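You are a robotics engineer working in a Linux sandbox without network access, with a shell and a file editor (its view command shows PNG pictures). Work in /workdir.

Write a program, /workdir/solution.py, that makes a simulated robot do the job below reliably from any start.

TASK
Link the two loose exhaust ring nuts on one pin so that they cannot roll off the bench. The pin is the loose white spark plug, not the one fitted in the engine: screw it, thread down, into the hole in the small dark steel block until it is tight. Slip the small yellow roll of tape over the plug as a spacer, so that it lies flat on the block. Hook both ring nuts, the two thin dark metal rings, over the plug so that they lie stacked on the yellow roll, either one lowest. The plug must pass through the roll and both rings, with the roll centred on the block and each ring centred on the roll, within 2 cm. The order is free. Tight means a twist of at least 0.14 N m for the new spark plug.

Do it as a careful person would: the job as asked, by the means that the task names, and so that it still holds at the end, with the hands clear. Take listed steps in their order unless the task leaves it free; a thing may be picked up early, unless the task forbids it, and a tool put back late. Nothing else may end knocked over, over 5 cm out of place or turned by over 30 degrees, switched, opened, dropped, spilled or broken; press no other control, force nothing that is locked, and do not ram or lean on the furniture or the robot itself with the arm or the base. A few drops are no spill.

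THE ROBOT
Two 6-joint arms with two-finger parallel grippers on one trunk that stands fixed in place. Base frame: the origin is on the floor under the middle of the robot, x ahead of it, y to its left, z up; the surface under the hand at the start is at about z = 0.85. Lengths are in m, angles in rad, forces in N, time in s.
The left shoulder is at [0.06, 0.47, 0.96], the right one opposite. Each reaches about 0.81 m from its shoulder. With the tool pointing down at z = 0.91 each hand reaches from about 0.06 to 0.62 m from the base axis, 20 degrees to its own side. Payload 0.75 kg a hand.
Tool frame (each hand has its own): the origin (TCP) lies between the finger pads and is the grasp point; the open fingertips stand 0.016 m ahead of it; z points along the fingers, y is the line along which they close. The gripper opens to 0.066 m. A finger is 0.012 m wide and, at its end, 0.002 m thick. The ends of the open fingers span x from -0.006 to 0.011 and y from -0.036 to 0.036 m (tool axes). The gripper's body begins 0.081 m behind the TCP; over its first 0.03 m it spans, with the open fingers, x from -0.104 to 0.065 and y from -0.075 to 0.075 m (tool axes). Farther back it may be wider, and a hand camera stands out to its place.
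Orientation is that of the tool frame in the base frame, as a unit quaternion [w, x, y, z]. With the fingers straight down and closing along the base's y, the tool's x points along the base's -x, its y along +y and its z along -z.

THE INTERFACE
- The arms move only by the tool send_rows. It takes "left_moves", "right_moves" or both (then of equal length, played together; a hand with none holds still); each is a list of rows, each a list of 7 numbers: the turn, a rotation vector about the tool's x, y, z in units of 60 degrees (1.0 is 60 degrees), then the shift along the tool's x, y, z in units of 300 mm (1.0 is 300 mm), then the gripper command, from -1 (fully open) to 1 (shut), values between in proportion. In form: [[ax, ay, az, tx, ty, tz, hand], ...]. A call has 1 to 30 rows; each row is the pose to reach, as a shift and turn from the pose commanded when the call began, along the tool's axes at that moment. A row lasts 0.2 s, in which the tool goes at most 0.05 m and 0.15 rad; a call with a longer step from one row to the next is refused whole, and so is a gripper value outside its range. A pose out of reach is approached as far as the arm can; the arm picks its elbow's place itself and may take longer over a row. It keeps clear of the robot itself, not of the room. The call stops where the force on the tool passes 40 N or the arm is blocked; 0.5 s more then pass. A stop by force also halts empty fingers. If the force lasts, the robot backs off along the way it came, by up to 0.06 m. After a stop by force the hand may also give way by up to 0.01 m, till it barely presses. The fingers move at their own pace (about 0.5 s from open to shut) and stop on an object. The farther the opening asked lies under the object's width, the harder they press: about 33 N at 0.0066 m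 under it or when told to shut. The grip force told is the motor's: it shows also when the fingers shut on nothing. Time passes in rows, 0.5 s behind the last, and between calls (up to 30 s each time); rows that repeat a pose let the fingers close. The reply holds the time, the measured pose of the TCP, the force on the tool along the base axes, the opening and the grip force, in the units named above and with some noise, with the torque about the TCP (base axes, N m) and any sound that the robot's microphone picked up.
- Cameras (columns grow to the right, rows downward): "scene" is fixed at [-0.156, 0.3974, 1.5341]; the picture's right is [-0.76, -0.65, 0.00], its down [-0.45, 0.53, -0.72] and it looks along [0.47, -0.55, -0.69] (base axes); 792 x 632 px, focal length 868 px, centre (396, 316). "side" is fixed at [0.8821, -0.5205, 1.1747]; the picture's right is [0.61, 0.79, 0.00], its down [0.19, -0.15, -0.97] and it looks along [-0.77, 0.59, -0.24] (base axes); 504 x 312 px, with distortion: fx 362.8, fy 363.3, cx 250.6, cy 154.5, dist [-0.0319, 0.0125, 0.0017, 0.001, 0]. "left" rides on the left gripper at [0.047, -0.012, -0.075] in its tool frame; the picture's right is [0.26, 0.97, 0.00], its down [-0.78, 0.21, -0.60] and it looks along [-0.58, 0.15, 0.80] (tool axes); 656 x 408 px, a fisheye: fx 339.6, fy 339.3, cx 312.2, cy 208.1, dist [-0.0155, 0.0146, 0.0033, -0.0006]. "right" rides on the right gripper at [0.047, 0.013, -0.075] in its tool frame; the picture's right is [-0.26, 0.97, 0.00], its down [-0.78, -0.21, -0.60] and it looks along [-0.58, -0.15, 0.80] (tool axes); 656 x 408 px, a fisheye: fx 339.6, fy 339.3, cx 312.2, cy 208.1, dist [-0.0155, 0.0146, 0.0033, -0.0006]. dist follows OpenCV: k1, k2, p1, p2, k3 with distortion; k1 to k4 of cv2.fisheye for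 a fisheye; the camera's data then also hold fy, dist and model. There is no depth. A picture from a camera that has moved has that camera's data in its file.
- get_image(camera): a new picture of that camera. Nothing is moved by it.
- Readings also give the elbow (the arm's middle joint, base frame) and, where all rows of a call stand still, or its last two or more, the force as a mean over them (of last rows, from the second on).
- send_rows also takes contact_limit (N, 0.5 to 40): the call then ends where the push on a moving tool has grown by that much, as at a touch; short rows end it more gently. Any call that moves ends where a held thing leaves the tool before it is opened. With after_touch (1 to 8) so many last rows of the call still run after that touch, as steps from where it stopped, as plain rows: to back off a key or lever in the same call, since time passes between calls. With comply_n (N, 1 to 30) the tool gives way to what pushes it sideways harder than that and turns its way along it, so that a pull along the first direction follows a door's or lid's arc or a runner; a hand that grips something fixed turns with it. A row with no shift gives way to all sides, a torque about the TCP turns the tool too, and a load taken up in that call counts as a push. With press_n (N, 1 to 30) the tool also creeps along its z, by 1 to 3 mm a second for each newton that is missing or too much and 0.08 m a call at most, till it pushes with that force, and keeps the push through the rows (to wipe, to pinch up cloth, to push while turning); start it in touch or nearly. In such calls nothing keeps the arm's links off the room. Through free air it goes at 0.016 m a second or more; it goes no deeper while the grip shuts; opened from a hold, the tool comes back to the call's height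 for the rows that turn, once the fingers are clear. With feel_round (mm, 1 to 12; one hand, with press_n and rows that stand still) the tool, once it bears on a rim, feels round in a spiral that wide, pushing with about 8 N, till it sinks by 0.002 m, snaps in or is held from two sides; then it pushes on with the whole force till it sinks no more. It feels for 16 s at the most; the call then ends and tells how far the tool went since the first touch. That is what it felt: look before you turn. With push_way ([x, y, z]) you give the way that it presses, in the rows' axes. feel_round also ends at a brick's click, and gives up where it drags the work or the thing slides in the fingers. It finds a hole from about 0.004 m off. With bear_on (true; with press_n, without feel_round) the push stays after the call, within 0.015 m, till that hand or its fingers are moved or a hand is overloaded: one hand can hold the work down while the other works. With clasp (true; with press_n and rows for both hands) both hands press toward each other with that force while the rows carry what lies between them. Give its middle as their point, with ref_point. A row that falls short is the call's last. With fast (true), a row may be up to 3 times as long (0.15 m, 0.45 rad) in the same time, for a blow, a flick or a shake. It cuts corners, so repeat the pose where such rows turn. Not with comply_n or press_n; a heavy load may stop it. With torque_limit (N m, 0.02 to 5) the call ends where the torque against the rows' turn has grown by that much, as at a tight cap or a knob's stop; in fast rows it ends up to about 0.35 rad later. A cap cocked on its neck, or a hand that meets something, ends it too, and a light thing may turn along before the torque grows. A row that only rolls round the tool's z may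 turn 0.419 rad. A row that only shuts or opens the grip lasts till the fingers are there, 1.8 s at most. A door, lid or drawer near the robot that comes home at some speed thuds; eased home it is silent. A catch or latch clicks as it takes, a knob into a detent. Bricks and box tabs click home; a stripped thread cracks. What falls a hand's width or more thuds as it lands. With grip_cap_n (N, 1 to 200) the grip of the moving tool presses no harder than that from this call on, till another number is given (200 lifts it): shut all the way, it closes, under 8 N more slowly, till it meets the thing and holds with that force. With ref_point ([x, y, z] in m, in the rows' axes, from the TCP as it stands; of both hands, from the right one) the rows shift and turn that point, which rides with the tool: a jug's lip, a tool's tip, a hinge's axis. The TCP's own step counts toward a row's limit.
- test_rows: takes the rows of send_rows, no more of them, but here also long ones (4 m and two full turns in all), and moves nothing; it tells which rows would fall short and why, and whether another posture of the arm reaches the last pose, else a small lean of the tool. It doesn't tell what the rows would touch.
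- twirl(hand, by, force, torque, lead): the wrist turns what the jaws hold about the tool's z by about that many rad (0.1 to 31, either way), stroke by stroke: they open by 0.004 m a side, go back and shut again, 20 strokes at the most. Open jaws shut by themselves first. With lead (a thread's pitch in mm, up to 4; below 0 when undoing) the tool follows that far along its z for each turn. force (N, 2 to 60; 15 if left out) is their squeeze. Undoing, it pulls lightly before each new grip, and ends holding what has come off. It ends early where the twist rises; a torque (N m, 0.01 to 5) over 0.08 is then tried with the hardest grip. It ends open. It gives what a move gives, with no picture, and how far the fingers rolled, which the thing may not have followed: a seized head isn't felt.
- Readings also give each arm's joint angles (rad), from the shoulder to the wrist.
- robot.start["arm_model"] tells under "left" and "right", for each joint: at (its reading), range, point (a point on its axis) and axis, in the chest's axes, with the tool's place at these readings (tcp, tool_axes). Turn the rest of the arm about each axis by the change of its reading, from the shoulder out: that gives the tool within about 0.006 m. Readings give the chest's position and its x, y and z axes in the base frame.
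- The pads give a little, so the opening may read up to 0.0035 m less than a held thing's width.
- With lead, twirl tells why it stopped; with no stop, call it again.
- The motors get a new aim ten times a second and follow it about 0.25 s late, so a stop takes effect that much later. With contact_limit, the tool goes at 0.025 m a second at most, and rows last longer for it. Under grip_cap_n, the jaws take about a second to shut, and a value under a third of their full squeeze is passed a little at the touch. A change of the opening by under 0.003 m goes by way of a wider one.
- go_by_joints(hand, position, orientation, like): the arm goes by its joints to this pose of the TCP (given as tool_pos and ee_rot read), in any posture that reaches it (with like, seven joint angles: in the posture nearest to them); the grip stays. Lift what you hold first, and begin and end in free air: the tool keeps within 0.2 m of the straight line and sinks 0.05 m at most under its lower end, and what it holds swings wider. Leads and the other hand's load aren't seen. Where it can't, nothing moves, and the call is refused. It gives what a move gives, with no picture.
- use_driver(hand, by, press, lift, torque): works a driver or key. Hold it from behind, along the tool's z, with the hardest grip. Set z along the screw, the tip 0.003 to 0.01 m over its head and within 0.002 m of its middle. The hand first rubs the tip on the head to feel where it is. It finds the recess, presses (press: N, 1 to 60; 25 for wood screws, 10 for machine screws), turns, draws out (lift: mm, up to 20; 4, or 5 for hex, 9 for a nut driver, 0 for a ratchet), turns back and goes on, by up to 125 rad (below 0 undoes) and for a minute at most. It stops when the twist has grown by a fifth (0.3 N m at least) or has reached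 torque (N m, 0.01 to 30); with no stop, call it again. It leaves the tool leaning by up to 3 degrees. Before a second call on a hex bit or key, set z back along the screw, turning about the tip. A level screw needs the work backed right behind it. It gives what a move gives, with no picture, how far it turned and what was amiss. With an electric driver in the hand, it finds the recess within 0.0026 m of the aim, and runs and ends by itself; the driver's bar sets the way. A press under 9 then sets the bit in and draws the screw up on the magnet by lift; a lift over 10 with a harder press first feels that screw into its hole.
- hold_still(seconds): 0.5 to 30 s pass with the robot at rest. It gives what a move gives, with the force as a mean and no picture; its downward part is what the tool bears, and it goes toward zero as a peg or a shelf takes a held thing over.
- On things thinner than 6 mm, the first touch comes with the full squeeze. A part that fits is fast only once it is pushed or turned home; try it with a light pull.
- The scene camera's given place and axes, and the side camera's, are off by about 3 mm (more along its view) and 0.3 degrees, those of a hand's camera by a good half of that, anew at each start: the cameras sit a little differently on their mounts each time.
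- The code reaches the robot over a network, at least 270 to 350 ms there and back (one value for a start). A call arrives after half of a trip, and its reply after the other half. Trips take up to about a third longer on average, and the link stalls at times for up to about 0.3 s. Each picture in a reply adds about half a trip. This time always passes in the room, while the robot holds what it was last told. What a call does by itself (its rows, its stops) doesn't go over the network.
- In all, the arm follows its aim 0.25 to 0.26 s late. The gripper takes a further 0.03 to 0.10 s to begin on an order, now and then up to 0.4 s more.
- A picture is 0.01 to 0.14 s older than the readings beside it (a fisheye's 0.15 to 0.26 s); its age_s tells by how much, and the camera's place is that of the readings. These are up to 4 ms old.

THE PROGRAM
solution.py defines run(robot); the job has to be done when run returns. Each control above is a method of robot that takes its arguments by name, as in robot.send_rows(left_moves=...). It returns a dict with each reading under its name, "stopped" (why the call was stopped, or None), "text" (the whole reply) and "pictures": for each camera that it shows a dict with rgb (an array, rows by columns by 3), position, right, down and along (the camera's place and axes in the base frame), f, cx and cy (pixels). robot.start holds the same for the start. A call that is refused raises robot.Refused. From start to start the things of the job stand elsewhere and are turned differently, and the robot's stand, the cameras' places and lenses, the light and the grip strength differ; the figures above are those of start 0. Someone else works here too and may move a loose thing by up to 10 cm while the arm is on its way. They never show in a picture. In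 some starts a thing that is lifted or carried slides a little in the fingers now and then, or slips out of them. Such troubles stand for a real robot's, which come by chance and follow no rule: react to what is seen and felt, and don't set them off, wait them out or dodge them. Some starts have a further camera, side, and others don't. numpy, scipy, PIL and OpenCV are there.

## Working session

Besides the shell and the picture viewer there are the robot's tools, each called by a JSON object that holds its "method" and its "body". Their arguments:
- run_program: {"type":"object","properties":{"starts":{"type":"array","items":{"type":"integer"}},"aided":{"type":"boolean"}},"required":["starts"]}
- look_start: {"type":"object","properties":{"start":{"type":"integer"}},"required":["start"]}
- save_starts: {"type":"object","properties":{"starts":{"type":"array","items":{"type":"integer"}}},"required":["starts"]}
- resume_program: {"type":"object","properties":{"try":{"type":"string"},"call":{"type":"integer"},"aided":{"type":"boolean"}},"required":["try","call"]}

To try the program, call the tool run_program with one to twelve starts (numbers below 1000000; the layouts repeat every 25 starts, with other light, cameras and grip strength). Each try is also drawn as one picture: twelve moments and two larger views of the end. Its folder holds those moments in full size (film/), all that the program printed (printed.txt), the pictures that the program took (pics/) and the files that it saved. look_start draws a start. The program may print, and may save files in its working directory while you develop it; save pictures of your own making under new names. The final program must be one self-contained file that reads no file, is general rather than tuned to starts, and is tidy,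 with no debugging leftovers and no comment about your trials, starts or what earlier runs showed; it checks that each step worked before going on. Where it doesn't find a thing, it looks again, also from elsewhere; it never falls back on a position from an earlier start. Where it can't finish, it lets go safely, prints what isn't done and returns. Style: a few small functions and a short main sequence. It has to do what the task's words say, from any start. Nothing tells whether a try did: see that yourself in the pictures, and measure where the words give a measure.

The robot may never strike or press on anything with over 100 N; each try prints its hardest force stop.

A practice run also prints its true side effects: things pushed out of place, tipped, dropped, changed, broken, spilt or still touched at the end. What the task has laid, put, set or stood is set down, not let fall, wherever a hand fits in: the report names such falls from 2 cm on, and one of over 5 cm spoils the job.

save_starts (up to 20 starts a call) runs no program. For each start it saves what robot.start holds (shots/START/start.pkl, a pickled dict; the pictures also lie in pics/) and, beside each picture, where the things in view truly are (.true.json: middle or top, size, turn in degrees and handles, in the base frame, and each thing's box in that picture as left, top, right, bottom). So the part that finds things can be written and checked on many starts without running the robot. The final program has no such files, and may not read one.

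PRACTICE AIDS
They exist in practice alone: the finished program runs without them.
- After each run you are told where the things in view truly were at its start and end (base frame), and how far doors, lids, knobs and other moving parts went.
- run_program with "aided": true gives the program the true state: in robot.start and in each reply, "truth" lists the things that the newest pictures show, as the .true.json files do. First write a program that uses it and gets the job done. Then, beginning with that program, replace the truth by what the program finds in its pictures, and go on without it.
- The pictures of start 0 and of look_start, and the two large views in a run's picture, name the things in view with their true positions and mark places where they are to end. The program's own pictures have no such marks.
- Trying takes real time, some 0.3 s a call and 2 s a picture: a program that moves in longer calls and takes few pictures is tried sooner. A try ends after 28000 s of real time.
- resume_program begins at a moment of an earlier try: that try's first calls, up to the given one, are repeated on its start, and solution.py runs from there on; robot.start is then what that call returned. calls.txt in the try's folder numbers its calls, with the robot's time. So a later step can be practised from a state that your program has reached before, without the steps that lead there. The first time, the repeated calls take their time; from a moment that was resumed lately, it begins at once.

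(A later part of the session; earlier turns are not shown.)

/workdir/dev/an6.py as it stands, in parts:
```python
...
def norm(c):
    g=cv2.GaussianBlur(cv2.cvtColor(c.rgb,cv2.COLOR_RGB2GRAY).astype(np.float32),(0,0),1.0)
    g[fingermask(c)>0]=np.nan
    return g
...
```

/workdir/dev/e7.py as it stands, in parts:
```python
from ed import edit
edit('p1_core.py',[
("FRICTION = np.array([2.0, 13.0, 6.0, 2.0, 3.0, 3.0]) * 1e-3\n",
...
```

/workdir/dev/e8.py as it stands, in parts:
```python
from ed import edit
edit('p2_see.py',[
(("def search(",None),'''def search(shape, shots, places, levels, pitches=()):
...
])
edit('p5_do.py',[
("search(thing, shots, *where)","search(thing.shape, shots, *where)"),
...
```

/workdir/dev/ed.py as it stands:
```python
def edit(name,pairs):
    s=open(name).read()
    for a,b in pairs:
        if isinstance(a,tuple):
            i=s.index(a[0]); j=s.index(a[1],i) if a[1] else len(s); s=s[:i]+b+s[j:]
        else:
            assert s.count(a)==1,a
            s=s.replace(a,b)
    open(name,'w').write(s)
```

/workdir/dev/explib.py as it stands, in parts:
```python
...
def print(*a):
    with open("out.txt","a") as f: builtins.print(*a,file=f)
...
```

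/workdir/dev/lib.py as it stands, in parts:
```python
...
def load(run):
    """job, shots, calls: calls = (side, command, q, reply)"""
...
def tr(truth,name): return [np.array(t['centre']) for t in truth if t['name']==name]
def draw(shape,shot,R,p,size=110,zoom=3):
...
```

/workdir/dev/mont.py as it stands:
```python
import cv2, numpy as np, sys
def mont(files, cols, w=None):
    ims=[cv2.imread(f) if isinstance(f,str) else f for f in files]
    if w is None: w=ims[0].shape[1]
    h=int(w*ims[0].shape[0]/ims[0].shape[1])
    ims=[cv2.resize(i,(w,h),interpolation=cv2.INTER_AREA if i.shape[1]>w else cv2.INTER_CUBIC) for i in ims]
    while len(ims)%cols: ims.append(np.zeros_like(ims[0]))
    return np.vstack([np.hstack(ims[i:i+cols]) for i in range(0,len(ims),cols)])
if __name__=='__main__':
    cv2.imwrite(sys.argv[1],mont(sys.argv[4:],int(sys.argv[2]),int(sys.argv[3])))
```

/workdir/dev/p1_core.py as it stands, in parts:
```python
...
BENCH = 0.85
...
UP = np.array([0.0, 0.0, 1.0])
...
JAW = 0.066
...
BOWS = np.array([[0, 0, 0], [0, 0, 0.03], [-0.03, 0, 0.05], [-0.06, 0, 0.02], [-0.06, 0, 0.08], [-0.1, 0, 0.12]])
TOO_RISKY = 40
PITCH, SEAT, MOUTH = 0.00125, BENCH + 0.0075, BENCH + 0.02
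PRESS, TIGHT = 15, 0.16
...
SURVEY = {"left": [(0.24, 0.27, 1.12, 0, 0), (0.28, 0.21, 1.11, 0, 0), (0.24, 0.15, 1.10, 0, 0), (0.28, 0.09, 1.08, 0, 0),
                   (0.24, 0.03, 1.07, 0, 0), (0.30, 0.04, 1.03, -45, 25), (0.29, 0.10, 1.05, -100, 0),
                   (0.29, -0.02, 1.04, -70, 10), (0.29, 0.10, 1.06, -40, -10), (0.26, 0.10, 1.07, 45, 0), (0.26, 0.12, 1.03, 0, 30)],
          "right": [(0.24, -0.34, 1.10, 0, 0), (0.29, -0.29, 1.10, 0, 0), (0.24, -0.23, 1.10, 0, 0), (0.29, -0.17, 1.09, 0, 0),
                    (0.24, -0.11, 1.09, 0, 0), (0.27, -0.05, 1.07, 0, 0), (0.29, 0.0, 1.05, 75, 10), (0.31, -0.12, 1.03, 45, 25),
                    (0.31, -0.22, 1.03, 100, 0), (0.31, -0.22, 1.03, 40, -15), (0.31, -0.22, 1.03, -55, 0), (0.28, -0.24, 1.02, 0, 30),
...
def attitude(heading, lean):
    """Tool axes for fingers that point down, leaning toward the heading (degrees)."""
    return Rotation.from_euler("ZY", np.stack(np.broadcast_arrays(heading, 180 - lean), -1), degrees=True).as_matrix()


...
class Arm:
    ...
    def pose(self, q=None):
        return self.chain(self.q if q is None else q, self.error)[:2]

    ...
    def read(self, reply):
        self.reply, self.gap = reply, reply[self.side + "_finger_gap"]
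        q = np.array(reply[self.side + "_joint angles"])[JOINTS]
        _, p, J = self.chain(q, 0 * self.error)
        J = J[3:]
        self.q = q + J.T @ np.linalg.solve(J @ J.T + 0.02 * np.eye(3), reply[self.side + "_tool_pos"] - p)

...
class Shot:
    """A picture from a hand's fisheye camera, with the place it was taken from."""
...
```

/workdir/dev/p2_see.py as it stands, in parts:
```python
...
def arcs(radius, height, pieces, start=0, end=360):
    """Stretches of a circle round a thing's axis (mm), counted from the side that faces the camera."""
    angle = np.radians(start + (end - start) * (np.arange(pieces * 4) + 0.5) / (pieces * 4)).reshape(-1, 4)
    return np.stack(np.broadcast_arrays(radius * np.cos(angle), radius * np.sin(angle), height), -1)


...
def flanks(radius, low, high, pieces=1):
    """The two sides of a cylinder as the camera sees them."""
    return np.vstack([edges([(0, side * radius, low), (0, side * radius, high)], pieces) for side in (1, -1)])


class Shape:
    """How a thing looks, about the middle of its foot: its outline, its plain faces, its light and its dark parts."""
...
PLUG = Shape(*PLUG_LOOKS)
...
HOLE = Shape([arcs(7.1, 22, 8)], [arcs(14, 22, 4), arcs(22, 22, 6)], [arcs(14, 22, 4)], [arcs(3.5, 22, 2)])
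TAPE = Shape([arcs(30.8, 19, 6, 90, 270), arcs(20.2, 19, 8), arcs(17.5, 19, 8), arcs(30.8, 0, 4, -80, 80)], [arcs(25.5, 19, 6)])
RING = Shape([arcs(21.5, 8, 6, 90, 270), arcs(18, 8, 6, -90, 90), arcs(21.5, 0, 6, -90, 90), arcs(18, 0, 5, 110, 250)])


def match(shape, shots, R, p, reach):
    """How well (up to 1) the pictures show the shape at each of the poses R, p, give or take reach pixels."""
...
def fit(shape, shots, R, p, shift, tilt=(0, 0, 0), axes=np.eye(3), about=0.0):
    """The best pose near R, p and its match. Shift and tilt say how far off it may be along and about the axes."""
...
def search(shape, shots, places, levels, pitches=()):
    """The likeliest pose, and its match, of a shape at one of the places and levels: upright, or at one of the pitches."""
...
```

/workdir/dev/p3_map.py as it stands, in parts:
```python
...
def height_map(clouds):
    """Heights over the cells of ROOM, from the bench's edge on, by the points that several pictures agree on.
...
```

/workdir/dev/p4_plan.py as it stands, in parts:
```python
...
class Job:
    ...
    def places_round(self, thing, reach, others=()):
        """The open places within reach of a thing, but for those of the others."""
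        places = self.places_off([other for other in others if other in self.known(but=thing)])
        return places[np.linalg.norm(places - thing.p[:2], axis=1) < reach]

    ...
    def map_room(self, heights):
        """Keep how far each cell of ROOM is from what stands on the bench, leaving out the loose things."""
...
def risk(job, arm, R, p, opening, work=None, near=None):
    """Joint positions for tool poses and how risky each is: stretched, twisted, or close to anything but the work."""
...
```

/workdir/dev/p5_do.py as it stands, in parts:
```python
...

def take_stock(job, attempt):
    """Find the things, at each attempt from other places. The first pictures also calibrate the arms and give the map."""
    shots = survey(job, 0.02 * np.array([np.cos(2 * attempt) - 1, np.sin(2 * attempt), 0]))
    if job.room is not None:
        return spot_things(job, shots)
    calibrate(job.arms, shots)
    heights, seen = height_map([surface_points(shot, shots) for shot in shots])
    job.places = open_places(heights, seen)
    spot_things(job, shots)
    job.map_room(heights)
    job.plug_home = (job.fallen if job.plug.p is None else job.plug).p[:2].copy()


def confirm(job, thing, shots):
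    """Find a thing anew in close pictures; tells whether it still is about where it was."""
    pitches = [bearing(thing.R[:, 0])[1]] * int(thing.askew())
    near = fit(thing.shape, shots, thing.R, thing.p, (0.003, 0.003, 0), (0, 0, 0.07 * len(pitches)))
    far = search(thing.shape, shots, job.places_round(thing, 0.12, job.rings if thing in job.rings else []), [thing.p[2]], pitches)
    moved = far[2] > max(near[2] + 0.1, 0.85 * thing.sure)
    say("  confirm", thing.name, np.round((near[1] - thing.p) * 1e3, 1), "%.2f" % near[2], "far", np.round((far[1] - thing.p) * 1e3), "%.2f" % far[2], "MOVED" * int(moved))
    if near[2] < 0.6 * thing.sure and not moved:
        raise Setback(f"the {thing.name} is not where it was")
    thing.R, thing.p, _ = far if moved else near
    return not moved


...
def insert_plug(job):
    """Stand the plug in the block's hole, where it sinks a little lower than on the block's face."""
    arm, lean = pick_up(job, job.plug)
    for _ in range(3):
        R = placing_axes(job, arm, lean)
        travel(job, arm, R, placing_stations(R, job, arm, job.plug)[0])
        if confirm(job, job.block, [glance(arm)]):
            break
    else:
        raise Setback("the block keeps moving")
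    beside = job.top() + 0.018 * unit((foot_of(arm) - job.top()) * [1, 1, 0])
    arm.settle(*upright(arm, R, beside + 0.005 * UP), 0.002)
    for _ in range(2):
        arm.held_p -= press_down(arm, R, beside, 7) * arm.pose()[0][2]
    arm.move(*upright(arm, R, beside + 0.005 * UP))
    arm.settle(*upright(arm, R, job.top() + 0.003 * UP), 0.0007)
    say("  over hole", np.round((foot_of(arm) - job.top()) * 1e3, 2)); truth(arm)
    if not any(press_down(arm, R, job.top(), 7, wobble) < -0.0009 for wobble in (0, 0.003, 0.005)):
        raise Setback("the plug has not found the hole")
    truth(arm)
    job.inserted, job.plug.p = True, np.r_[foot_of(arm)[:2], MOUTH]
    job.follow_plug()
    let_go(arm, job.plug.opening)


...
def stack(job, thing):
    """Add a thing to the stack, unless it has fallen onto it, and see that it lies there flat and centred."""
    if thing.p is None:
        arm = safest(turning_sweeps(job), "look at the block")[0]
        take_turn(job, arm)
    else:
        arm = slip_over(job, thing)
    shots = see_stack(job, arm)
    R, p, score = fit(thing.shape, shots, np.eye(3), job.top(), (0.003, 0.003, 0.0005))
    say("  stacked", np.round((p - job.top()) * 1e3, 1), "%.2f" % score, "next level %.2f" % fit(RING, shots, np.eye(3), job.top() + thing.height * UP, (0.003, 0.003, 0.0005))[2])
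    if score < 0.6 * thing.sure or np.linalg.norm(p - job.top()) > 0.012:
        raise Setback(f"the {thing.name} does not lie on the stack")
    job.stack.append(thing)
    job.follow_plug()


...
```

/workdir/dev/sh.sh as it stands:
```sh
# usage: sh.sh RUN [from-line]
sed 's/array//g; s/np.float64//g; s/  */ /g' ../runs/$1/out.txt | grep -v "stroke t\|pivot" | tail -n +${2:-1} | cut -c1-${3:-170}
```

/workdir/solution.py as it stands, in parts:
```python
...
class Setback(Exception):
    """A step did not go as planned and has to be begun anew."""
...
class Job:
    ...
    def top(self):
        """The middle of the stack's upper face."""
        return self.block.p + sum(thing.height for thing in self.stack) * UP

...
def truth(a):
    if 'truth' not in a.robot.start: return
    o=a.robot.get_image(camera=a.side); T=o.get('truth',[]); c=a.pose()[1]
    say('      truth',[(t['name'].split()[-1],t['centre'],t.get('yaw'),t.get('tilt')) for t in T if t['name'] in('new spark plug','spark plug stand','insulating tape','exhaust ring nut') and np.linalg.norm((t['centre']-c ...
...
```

```bash
cd /workdir/dev; cat > an89.py <<'EOF'
exec(open('lib.py').read())
ims=[]; keep=[]
for run in sys.argv[1:]:
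    job,shots,calls=load(run)
    for s in shots:
        R,p=s.arm.pose(s.q); loc=R.T@(job.block.p+0.022*UP-p)
        if 0.017<s.gap<0.023 and np.linalg.norm(loc-[0.022,0.012*s.arm.sign,0.052])<0.008:
            R1,p1,sc=fit(HOLE,[s],np.eye(3),job.block.p,(0.003,0.003,0))
            im=draw(HOLE,s,R1,p1,130,2); cv2.putText(im,'%s %.2f'%(run[-7:],sc),(3,15),0,0.5,(0,255,0),1); ims.append(im); break
cv2.imwrite('m1.png',mont(ims,5))
EOF
python3 an89.py 024_start71 024_start68 023_start58 024_start58 024_start51 021_start71 022_start9 024_start66 024_start72 024_start73
```

```text
(no output)
```

View /workdir/dev/m1.png

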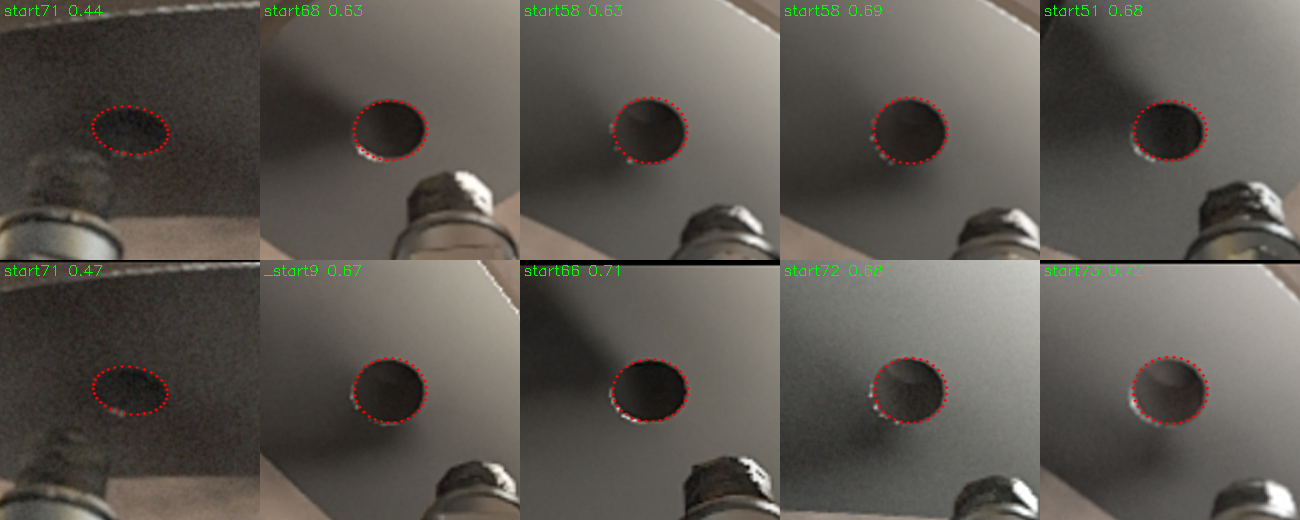

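```bash
cd /workdir/dev; grep -h "MOVED" ../runs/0*/out.txt ../runs/0*/printed.txt | sed 's/  */ /g' | head; python3 - <<'EOF'
from ed import edit
edit('p5_do.py',[
('job.places_round(thing, 0.12, job.rings if thing in job.rings else [])','job.places_round(thing, 0.12, [hoop for hoop in (job.tape, *job.rings) if hoop not in job.stack])'),
('if near[2] < 0.6 * thing.sure and not moved:','if near[2] < FAINT and not moved:'),
('if score < 0.6 * thing.sure or','if score < FAINT or'),
])
edit('p1_core.py',[('TOO_RISKY = 40\n','TOO_RISKY, FAINT = 40, 0.32\n')])
EOF
grep -h "stacked" ../runs/02*/out.txt | sed 's/.*\] //' | sort -n | head -8 | tr '\n' ';'; echo; sed 's/array//g; s/np.float64//g; s/  */ /g' ../runs/024_start71/out.txt | grep -v "stroke t\|pivot\|pressed\|search\|hold\|truth" | sed -n '7,60p' | cut -c1-100 | tr '\n' ';'
```

```text
 confirm block [-1.1 -1.8 0. ] 0.34 far [ 97. 118. 0.] 0.70 MOVED
 confirm fallen plug [ 7.6 -1.5 0. ] 0.34 far [ 34. -55. 0.] 0.52 MOVED
 confirm fallen plug [-9.1 3.4 0. ] 0.38 far [ 32. -61. 0.] 0.48 MOVED
 confirm fallen plug [4.8 1.8 0. ] 0.38 far [ 33. -56. 0.] 0.52 MOVED
 confirm fallen plug [0.5 1. 0. ] 0.38 far [ 27. -60. 0.] 0.51 MOVED
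 confirm plug [11.7 6. 0. ] 0.35 far [49. 11. 0.] 0.47 MOVED
0.12 next level 0.16;0.12 next level 0.17;0.12 next level 0.17;0.12 next level 0.18;0.12 next level 0.18;0.12 next level 0.18;0.13 next level 0.17;0.13 next level 0.17;
SETBACK the block is not where it was; travel left bow 4 risk 23.6; travel left bow 5 risk 21.7; travel left bow 2 risk 33.4; travel left bow 4 risk 34.7; travel right bow 4 risk 36.6; travel right bow 4 risk 45.8; travel right bow 4 risk 42.4; travel right bow 4 risk 44.3; travel right bow 4 risk 44.3; travel right bow 4 risk 56.2; travel right bow 1 risk 55.7; travel right bow 5 risk 68.3; travel right bow 5 risk 68.9; travel right bow 5 risk 59.6; travel right bow 5 risk 76.0; travel right bow 5 risk 87.6; travel right bow 5 risk 82.2; travel right bow 1 risk 10.6; choice take the plug cost 4.6 ['left', (-56, 38), 38]; confirm plug [-0.4 0.3 0. ] 0.49 far [-1. 1. 0.] 0.48 ; gripped t 188.5 miss [1.1 0.2 0.7] [-0. 0.1 0.3] gap 0.0211; choice bring the plug to the block cost 1.2 [(-51, 38)]; confirm block [0.9 0.5 0. ] 0.48 far [1. 0. 0.] 0.47 ; over hole [0.57 0.63 2.19]; choice turn the plug cost 4.7 ['left', (-11, 20), (-71, 20)]; choice look at the block cost 1.7 [(-81, 20), (-141, 20)]; confirm plug [ 1.4 -1. 0. ] 0.65 far [ 1. -1. 0.] 0.65 ; choice turn the plug cost 4.7 [(-11, 20), (-71, 20)]; travel left bow 3 risk 9.1;SETBACK the fingers have missed the plug's flats; travel left bow 0 risk 14.2; travel left bow 2 risk 64.6; travel left bow 5 risk 61.9; travel left bow 5 risk 28.4; travel left bow 4 risk 86.8; travel left bow 4 risk 87.4; travel right bow 1 risk 12.3; travel right bow 1 risk 12.1; travel right bow 1 risk 62.2; travel right bow 4 risk 61.5; travel right bow 4 risk 11.7; travel right bow 4 risk 70.8; travel right bow 1 risk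 39.0; travel right bow 5 risk 52.3; travel right bow 5 risk 80.9; travel right bow 5 risk 82.5; travel right bow 2 risk 63.5; travel right bow 1 risk 74.7; travel right bow 2 risk 74.7; choice turn the plug cost 3.0 ['left', (8, 0), (-112, 0)]; choice look at the block cost 2.1 [(-72, 30), (-132, 30)]; confirm plug [ 1.9 -0.6 0. ] 0.58 far [ 2. -1. 0.] 0.58 ; choice turn the plug cost 3.2 [(8, 0), (-112, 0)];
```

```bash
cd /workdir/dev; grep -H "stacked" ../runs/02*/out.txt | sed 's/..\/runs\///; s/\/out.txt.*\] / /' | sort -k2 -n | awk '{print $1,$2}' | uniq -c | head -12 | tr '\n' ';'; echo; cat > an90.py <<'EOF'
exec(open('lib.py').read())
say=lambda *a:None
job,shots,calls=load('021_start71'); S=shots[:25]
old=job.room.copy()
c=pickle.load(open('hm/021_start71.pkl','rb')); H,seen=height_map(c); job.map_room(H); new=job.room
for room in (old,new):
    job.room=room
    print([round(float(risk(job,a,attitude(h,l)[None],np.array([p]),JAW)[1][0])) for a in job.arms for *p,h,l in SURVEY[a.side]])
EOF
python3 an90.py
```

```text
      6 021_start71 0.12;      2 021_start71 0.13;      1 021_start71 0.14;      1 021_start71 0.19;      1 023_start60 0.35;      1 023_start54 0.38;      1 024_start72 0.38;      1 024_start68 0.39;      1 022_start9 0.40;      1 023_start58 0.40;      1 023_start65 0.40;      1 024_start58 0.40;
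[0, 0, 0, 0, 22, 3, 1, 30, 0, 1, 1, 4, 1, 28, 8, 18, 39, 23, 34, 36, 18, 24, 48, 7, 0]
[0, 0, 0, 0, 1, 0, 0, 1, 0, 1, 1, 0, 0, 0, 0, 1, 1, 1, 0, 0, 0, 1, 1, 0, 0]
```

```bash
cd /workdir/dev; rm -rf cache_v23; mv cache cache_v23; mkdir cache; for d in ../runs/02[1-4]*; do echo -n "$(basename $d | sed 's/_start/:/') "; grep -h "stacked" $d/out.txt | sed 's/.*\] //; s/ next level /\//' | head -4 | tr '\n' ' '; echo; done
```

```text
021:51 
021:55 0.58/0.35 0.50/0.35 0.42/0.33 
021:69 0.61/0.36 0.50/0.39 0.41/0.35 
021:71 0.19/0.19 0.12/0.18 0.12/0.17 0.13/0.17 
021:74 0.58/0.36 0.43/0.39 0.43/0.33 
022:9 0.60/0.34 0.48/0.40 0.40/0.30 
023:52 0.59/0.36 0.48/0.33 0.43/0.37 
023:54 0.63/0.36 0.52/0.37 0.38/0.35 
023:58 0.61/0.37 0.49/0.38 0.40/0.36 
023:60 0.62/0.34 0.52/0.39 0.35/0.35 
023:63 0.62/0.34 0.52/0.40 0.41/0.33 
023:65 0.60/0.35 0.46/0.39 0.40/0.38 
023:66 0.62/0.35 0.51/0.38 0.43/0.35 
023:82 0.63/0.34 0.53/0.40 0.44/0.30 
024:51 0.61/0.35 0.50/0.35 0.41/0.35 
024:58 0.60/0.35 0.47/0.36 0.40/0.35 
024:66 0.60/0.36 0.46/0.32 0.40/0.32 
024:68 0.60/0.36 0.50/0.37 0.39/0.36 
024:71 0.46/0.27 0.51/0.35 0.40/0.26 
024:72 0.63/0.37 0.47/0.36 0.38/0.31 
024:73 0.58/0.35 0.48/0.37 0.42/0.35 
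```

```bash
cd /workdir/dev; cat > an91.py <<'EOF'
exec(open('lib.py').read())
sets=[]
for run in sys.argv[1:]:
    job,shots,calls=load(run)
    # pairs of consecutive empty-handed shots near the stack, after the plug is seated
    for a,b in zip(shots,shots[1:]):
        if a.arm is b.arm and 0<b.t-a.t<8 and min(a.gap,b.gap)>0.05 and abs(a.gap-0.0597)>0.002 and a.truth and b.truth:
            T=a.truth+b.truth; blk=tr(T,'spark plug stand')
            if not blk: continue
            c=blk[0]; on=lambda n:{round(p[2],2) if n!='exhaust ring nut' else p[2]>0.899 for p in tr(T,n) if np.linalg.norm((p-c)[:2])<0.015 and p[2]<0.91}
            R,p=a.arm.pose(a.q); loc=R.T@(np.r_[c[:2],BENCH+0.055]-p)
            R,p=b.arm.pose(b.q); loc2=R.T@(np.r_[c[:2],BENCH+0.055]-p)
            want=np.array([0.02,0.1*a.arm.sign,0.09])
            if on('insulating tape') and max(np.linalg.norm(loc-want),np.linalg.norm(loc2-want))<0.02:
                R,p,sc=fit(PLUG,[a,b],np.eye(3),np.r_[c[:2],SEAT],(0.004,0.004,0)); R,p,sc=fit(PLUG,[a,b],np.eye(3),p,(0.001,0.001,0))
                n=len(on('exhaust ring nut')); n=2 if True in on('exhaust ring nut') else n
                for s in (a,b): s.arm=None; s.truth=None
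                sets.append((run,n,p,[a,b]))
    print(run,[s[1] for s in sets if s[0]==run],end='; ')
pickle.dump([(r,n,p,[dict(vars(s)) for s in S]) for r,n,p,S in sets],open('stacksets.pkl','wb'))
EOF
sed -i 's/for s in (a,b): s.arm=None; s.truth=None/pass/; s/dict(vars(s))/{k:v for k,v in vars(s).items() if k not in ("arm","truth")}/' an91.py; python3 an91.py 021_start55 021_start69 021_start74 022_start9 023_start52 023_start54 023_start58 023_start60 023_start63 023_start65 023_start66 023_start82 024_start51 024_start68 024_start71 024_start72 024_start73
cat > an92.py <<'EOF'
exec(open('lib.py').read())
def mk(d): s=Shot.__new__(Shot); vars(s).update(d); return s
sets=[(r,n,p,[mk(d) for d in S]) for r,n,p,S in pickle.load(open('stacksets.pkl','rb'))]
if __name__=='__main__' and len(sys.argv)>1:
    ims=[]
    for r,n,p,S in sets:
        if r in sys.argv[1:]:
            for s in S: ims.append(draw(Shape([arcs(0.1,0,1)]),s,np.eye(3),np.r_[p[:2],BENCH+0.05],130,2))
    cv2.imwrite('m1.png',mont(ims,6))
EOF
python3 an92.py 023_start60 024_start71 024_start72
```

```text
021_start55 [0, 1, 2]; 021_start69 [0, 1, 2]; 021_start74 [0, 1, 2]; 022_start9 [0, 1, 2]; 023_start52 [0, 1, 2]; 023_start54 [0, 1, 2]; 023_start58 [0, 1, 2]; 023_start60 [0, 1, 2]; 023_start63 [0, 1, 2]; 023_start65 [0, 1, 2]; 023_start66 [0, 1, 2]; 023_start82 [0, 1, 2]; 024_start51 [0, 1, 2]; 024_start68 [0, 1, 2]; 024_start71 [0, 1, 2]; 024_start72 [0, 1, 2]; 024_start73 [0, 1, 2]; 
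```

View /workdir/dev/m1.png

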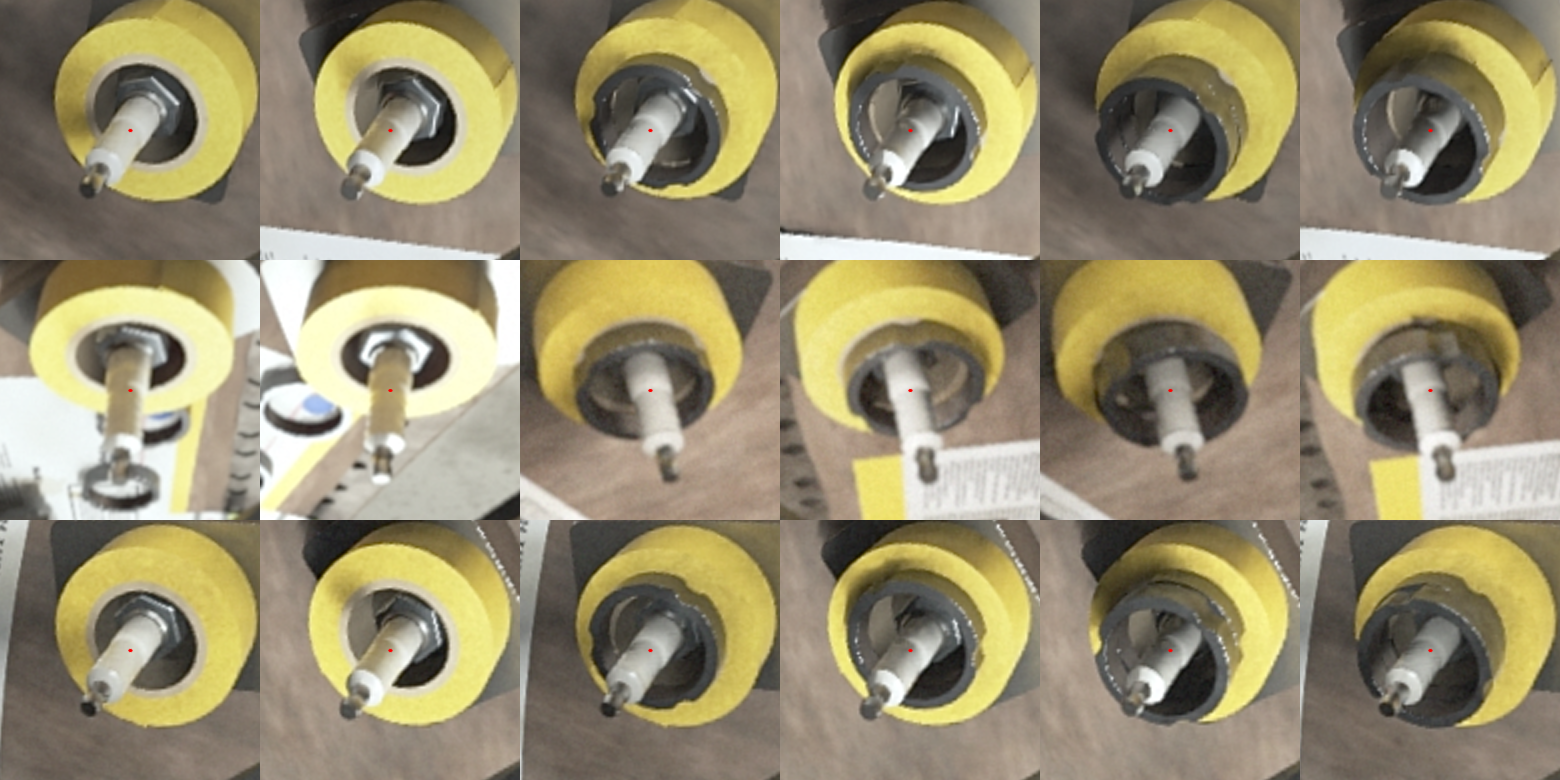

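```bash
cd /workdir/dev; cat > an93.py <<'EOF'
__name__='x'; exec(open('an92.py').read())
V={'both':Shape([arcs(21.5,8,10),arcs(18,8,10)]),
   'dark':Shape([arcs(21.5,8,10),arcs(18,8,10)],[],[arcs(25.5,-8,3,-60,60)],[arcs(19.7,8,8)]),
   'flank':Shape([arcs(21.5,8,10),arcs(18,8,10),flanks(21.5,0,8)]),
   'plain':Shape([arcs(21.5,8,10),arcs(18,8,10)],[arcs(19.7,8,6)]),
   'ring':RING}
for name,sh in V.items():
    out={0:[],1:[],2:[]}
    for r,n,p,S in sets:
        out[n].append([fit(sh,S,np.eye(3),np.r_[p[:2],BENCH+0.041+0.0085*k],(0.002,0.002,0.0003))[2] for k in (-1,0,1)])
    print(name)
    for n in out:
        o=np.array(out[n]); d1=o[:,1]-o[:,0]; d2=o[:,2]-o[:,1]
        print('  n',n,'levels',*['%.2f..%.2f'%(c.min(),c.max()) for c in o.T],' d1 %.2f..%.2f d2 %.2f..%.2f'%(d1.min(),d1.max(),d2.min(),d2.max()))
EOF
python3 an93.py
```

```text
both
  n 0 levels 0.43..0.60 0.16..0.43 0.16..0.30  d1 -0.27..-0.14 d2 -0.20..-0.00
  n 1 levels 0.34..0.43 0.40..0.50 0.32..0.37  d1 0.00..0.11 d2 -0.19..-0.05
  n 2 levels 0.28..0.34 0.24..0.41 0.35..0.52  d1 -0.08..0.09 d2 0.01..0.22
dark
  n 0 levels 0.17..0.47 0.25..0.36 0.24..0.32  d1 -0.13..0.09 d2 -0.06..0.03
  n 1 levels 0.41..0.53 0.47..0.59 0.37..0.47  d1 0.02..0.11 d2 -0.16..-0.06
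  n 2 levels 0.36..0.45 0.37..0.51 0.46..0.60  d1 -0.06..0.09 d2 0.01..0.13
flank
  n 0 levels 0.40..0.60 0.15..0.42 0.16..0.29  d1 -0.25..-0.15 d2 -0.18..0.01
  n 1 levels 0.36..0.46 0.43..0.52 0.31..0.39  d1 0.01..0.11 d2 -0.21..-0.06
  n 2 levels 0.31..0.37 0.27..0.41 0.37..0.54  d1 -0.05..0.08 d2 0.02..0.22
plain
  n 0 levels 0.36..0.47 0.13..0.36 0.12..0.27  d1 -0.23..-0.08 d2 -0.17..-0.01
  n 1 levels 0.28..0.38 0.30..0.43 0.24..0.32  d1 -0.04..0.11 d2 -0.18..-0.01
  n 2 levels 0.25..0.30 0.19..0.32 0.29..0.42  d1 -0.06..0.04 d2 0.04..0.17
ring
  n 0 levels 0.33..0.37 0.27..0.37 0.16..0.36  d1 -0.07..0.01 d2 -0.10..0.00
  n 1 levels 0.27..0.45 0.43..0.53 0.32..0.40  d1 0.01..0.22 d2 -0.19..-0.04
  n 2 levels 0.28..0.39 0.35..0.45 0.35..0.44  d1 0.03..0.14 d2 -0.06..0.08
```

```bash
cd /workdir/dev; cat > an93.py <<'EOF'
__name__='x'; exec(open('an92.py').read())
RIM=Shape([arcs(21.5,0,10),arcs(18,0,10),flanks(21.5,-8,0)])
for sh in (0.002,0.003):
    out={0:[],1:[],2:[]}
    for r,n,p,S in sets:
        out[n].append([fit(RIM,S,np.eye(3),np.r_[p[:2],BENCH+z],(sh,sh,0.0005))[2] for z in (0.022,0.041,0.049,0.057)])
    print(sh)
    for n in out:
        o=np.array(out[n]); d=np.diff(o)
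        print('  n',n,'levels',*['%.2f..%.2f'%(c.min(),c.max()) for c in o.T],' d',*['%.2f..%.2f'%(c.min(),c.max()) for c in d.T])
    print(np.sort(np.diff(out[1])[:,1])[:5],np.sort(np.diff(out[2])[:,2])[:5],np.sort(np.diff(out[1])[:,2])[-5:])
EOF
python3 an93.py
```

```text
0.002
  n 0 levels 0.16..0.28 0.40..0.60 0.20..0.42 0.16..0.30  d 0.21..0.42 -0.21..-0.15 -0.18..-0.04
  n 1 levels 0.16..0.31 0.37..0.46 0.43..0.52 0.32..0.41  d 0.12..0.24 0.01..0.11 -0.17..-0.05
  n 2 levels 0.16..0.29 0.31..0.38 0.27..0.42 0.37..0.54  d 0.05..0.18 -0.07..0.09 0.02..0.22
[0.0052 0.0064 0.0115 0.0145 0.0201] [0.0215 0.0795 0.0822 0.0948 0.1052] [-0.0849 -0.0846 -0.0769 -0.0694 -0.0507]
0.003
  n 0 levels 0.20..0.42 0.40..0.60 0.23..0.42 0.16..0.31  d 0.15..0.36 -0.21..-0.15 -0.14..-0.06
  n 1 levels 0.22..0.33 0.37..0.46 0.43..0.52 0.33..0.41  d 0.08..0.20 0.00..0.11 -0.16..-0.05
  n 2 levels 0.20..0.29 0.31..0.38 0.27..0.43 0.37..0.54  d 0.03..0.13 -0.05..0.10 0.02..0.22
[0.0049 0.0076 0.0116 0.0146 0.0205] [0.0219 0.0585 0.0793 0.0888 0.0918] [-0.0813 -0.0725 -0.0716 -0.07   -0.0522]
```

```bash
cd /workdir/dev; sed "s/min(a.gap,b.gap)>0.05/min(a.gap,b.gap)>0.035/; s/if on('insulating tape') and/if not on('insulating tape') and 0.89 in on('new spark plug') and/; s/stacksets/baresets/" an91.py > an94.py; python3 an94.py 021_start55 021_start69 021_start74 022_start9 023_start52 023_start54 023_start58 023_start60 023_start63 023_start65 023_start82 024_start51 024_start68 024_start71 024_start72 024_start73 >/dev/null; cat > an95.py <<'EOF'
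__name__='x'; exec(open('an92.py').read().replace('stacksets','baresets'))
RIM=Shape([arcs(21.5,0,10),arcs(18,0,10),flanks(21.5,-8,0)])
o=np.array([[fit(RIM,S,np.eye(3),np.r_[p[:2],BENCH+z],(0.002,0.002,0.0005))[2] for z in (0.022,0.041)] for r,n,p,S in sets]); print(o.T.round(2))
EOF
python3 an95.py
```

```text
[[0.12 0.16 0.12 0.17 0.11 0.08 0.11 0.1  0.06 0.07 0.13 0.2  0.12 0.11 0.19]
 [0.17 0.16 0.17 0.18 0.19 0.15 0.19 0.16 0.14 0.12 0.19 0.15 0.15 0.16 0.14]]
```

```bash
cd /workdir/dev; python3 - <<'EOF'
from ed import edit
edit('p2_see.py',[
('''arcs(18, 0, 5, 110, 250)])
''','''arcs(18, 0, 5, 110, 250)])
RIM = Shape([arcs(21.5, 0, 10), arcs(18, 0, 10), flanks(21.5, -8, 0)])
''')])
edit('p5_do.py',[
(('    R, p, score = fit(thing.shape, shots, np.eye(3), job.top()','        raise Setback(f"the {thing.name} does not lie on the stack")'),
'''    below, above = (fit(RIM, shots, np.eye(3), job.top() + height * UP, (0.002, 0.002, 0.0005))[2] for height in (0, thing.height))
    say("  stacked %.2f %.2f" % (below, above))
    if above < max(FAINT, below - 0.025):
'''),
('"""Add a thing to the stack, unless it has fallen onto it, and see that it lies there flat and centred."""',
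 '"""Add a thing to the stack, unless it has fallen onto it, and see that the stack\'s rim has risen by its height."""'),
])
EOF
cat > final.py <<'EOF'
import re,sys
src=''.join(open(f'/workdir/dev/{f}.py').read() for f in('p1_core','p2_see','p3_map','p4_plan','p5_do'))
src=src.replace('; truth(arm)','')
src=''.join(l for l in src.splitlines(True) if not re.match(r'\s*(say|rep|truth)\(',l))
src=re.sub(r'(?<![_\w])stock\(','take_stock(',src)
assert not re.search(r'\b(say|rep|truth|describe|pickle|open)\(',src)
compile(src,'s','exec'); open(sys.argv[1] if len(sys.argv)>1 else '/workdir/solution.py','w').write(src)
L=src.splitlines(); print(len(L),'lines; over 120:',sum(len(l)>120 for l in L),'max',max(map(len,L)))
EOF
python3 final.py /tmp/f0.py; python3 -c "import pyflakes" 2>&1; python3 -c "import black" 2>&1 | tail -1; awk 'length>120{print NR": "length}' /tmp/f0.py | wc -l
```

```text
1129 lines; over 120: 37 max 158
Traceback (most recent call last):
  File "<string>", line 1, in <module>
    import pyflakes
ModuleNotFoundError: No module named 'pyflakes'
ModuleNotFoundError: No module named 'black'
37
```

```bash
cd /workdir/dev; grep -n "RIM" p2_see.py p5_do.py | cut -c1-140; python3 final.py /tmp/f0.py; for f in p1_core p2_see p3_map p4_plan p5_do; do awk -v f=$f 'length>120 && $0 !~ /^ *(say|rep|truth)\(/ {print f":"NR": "$0}' $f.py; done
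```

```text
p2_see.py:43:RIM = Shape([arcs(21.5, 0, 10), arcs(18, 0, 10), flanks(21.5, -8, 0)])
p5_do.py:389:    below, above = (fit(RIM, shots, np.eye(3), job.top() + height * UP, (0.002, 0.002, 0.0005))[2] for height in (0, thing.heig
1129 lines; over 120: 37 max 158
p1_core:19: BODY = [((-0.04, 0, 0.04), np.linspace(-0.075, 0.075, 5), (-0.081, -0.11)), ((-0.104, -0.07, 0.065), (-0.05, 0, 0.05), (-0.081, -0.15)),
p1_core:28: SURVEY = {"left": [(0.24, 0.27, 1.12, 0, 0), (0.28, 0.21, 1.11, 0, 0), (0.24, 0.15, 1.10, 0, 0), (0.28, 0.09, 1.08, 0, 0),
p1_core:30:                    (0.29, -0.02, 1.04, -70, 10), (0.29, 0.10, 1.06, -40, -10), (0.26, 0.10, 1.07, 45, 0), (0.26, 0.12, 1.03, 0, 30)],
p1_core:31:           "right": [(0.24, -0.34, 1.10, 0, 0), (0.29, -0.29, 1.10, 0, 0), (0.24, -0.23, 1.10, 0, 0), (0.29, -0.17, 1.09, 0, 0),
p1_core:32:                     (0.24, -0.11, 1.09, 0, 0), (0.27, -0.05, 1.07, 0, 0), (0.29, 0.0, 1.05, 75, 10), (0.31, -0.12, 1.03, 45, 25),
p1_core:33:                     (0.31, -0.22, 1.03, 100, 0), (0.31, -0.22, 1.03, 40, -15), (0.31, -0.22, 1.03, -55, 0), (0.28, -0.24, 1.02, 0, 30),
p1_core:141:         """How far each joint sags at q, how far friction lets it trail, and how far it yields to a newton from below."""
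p1_core:156:             ends = np.array([self.rows[-1][0] if self.rows else self.command, np.clip(target + lead, *(self.range + [0.02, -0.02]).T)])
p1_core:181:             self.bias = np.where(self.way != 0, offset - self.way * friction, np.clip(self.bias, offset - friction, offset + friction))
p1_core:259:         return np.stack([v * scale * f + c for v, f, c in zip((x, y), self.focal, self.centre)], -1).reshape(*points.shape[:-1], 2)
p1_core:279:     """Spots on the white pages and on the wood to their left and right: their places, their rays in the camera, their looks."""
p2_see:32: PLUG_LOOKS = ([flanks(7, 1, 12), flanks(11, 21, 29), arcs(6.3, 33.4, 2, -80, 80), flanks(6.2, 35, 45), flanks(5.5, 49, 59),
p2_see:35:               [arcs(6.2, 39, 1, -50, 50), arcs(5.5, 51, 1, -50, 50), arcs(4.2, 62.5, 1, -90, -30), arcs(4.2, 62.5, 1, 30, 90)],
p2_see:36:               [arcs(7.5, 32, 2, -70, 70), arcs(10.5, 25, 2, -60, 60), edges([(2.5, 0, 65), (2.5, 0, 71)], 1), arcs(1, 73, 1)])
p2_see:41: TAPE = Shape([arcs(30.8, 19, 6, 90, 270), arcs(20.2, 19, 8), arcs(17.5, 19, 8), arcs(30.8, 0, 4, -80, 80)], [arcs(25.5, 19, 6)])
p2_see:50:         shown = np.flatnonzero((abs(shot.pixels(p) - shot.centre) < shot.centre + 40).all(1) & (np.linalg.norm(p - shot.p, axis=1) < 0.5))
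p2_see:55:         uv = shot.pixels(shape.points.reshape(-1, 3) @ np.stack([np.cross(across, axis), across, axis], 1) + foot[:, None])
p2_see:74:     for spread, reach, count in ((1, 3, 40), (0.5, 2.5, 20), (0.3, 2, 10), (0.2, 1.5, 5), (0.12, 1.5, 2), (0.06, 1.5, 1)):
p2_see:85:     """The likeliest pose, and its match, of a shape at one of the places and levels: upright, or at one of the pitches."""
p2_see:87:     turns = [lying(heading, pitch) for heading in range(0, 360, 8 if shape is LYING_PLUG else 24) for pitch in pitches] or [np.eye(3)]
p3_map:7:     others = sorted((s for s in shots if np.linalg.norm(s.p - shot.p) > 0.03), key=lambda s: np.linalg.norm(s.p - shot.p))[:4]
p4_plan:6:     """A loose thing: its looks and measures, how the fingers take it, and the pose of its foot (p is None if unknown)."""
p4_plan:46:         apart = [np.linalg.norm(self.places - thing.p[:2], axis=1) > (thing.radius + margin if margin else 0.025) for thing in things]
p4_plan:91:     room = [ndimage.map_coordinates(job.room, cells.transpose(2, 0, 1), order=1, mode="nearest") / np.r_[margins, [0.08] * 8],
p4_plan:99:     cost = 16 * np.sqrt(((1 - np.hstack(room)).clip(0) ** 4).sum(1)) + ((stretch - 0.55).clip(0) / 0.025) ** 2 + (q[:, 5] / 1.5) ** 2
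p4_plan:175:     """For each arm and way to take a thing: the risk up to the block, the axes to take it, and the lean to put it down."""
p4_plan:188:             axes, placing = rate(job, arm, home, lambda R: [home + 0.042 * UP - back * R[..., 2] for back in (0.012, 0.08)],
p4_plan:206:         R, costs = rate(job, arm, job.plug.p, lambda R: [grip_place(R, job.plug, np.r_[job.plug.p[:2], z]) for z in (SEAT, MOUTH + 0.03)], job.plug.opening)
p5_do:70:         near = np.unique(np.vstack([job.places_round(other, other.radius + 0.035, [job.block]) for other in job.known()]), axis=0)
p5_do:72:         spot(thing, shots, flat, *((near, BENCH + thing.radius * np.sin(np.radians([pitch - 4, pitch + 4])), [pitch]) for pitch in (16, 32, 48)))
p5_do:87:     """Find the things, at each attempt from other places. The first pictures also calibrate the arms and give the map."""
p5_do:103:     far = search(thing.shape, shots, job.places_round(thing, 0.12, [hoop for hoop in (job.tape, *job.rings) if hoop not in job.stack]), [thing.p[2]], pitches)
p5_do:200:         circles = np.c_[np.cos(angles), np.sin(angles), 0 * angles] * wobble * np.minimum(1, angles[:, None] / (4 * np.pi))
p5_do:286:     """Joint positions, 15 degrees apart, that turn the tool from the axes R clockwise about the plug. A leaning tool also pulls."""
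p5_do:318:     """Stroke after stroke, the last ones in steps, till the twist has twice been TIGHT above that of the free-running plug."""
p5_do:389:     below, above = (fit(RIM, shots, np.eye(3), job.top() + height * UP, (0.002, 0.002, 0.0005))[2] for height in (0, thing.height))
p5_do:436:     print("Done." if all(steps.values()) else "Not done: " + "; ".join(step for step, done in steps.items() if not done))
```

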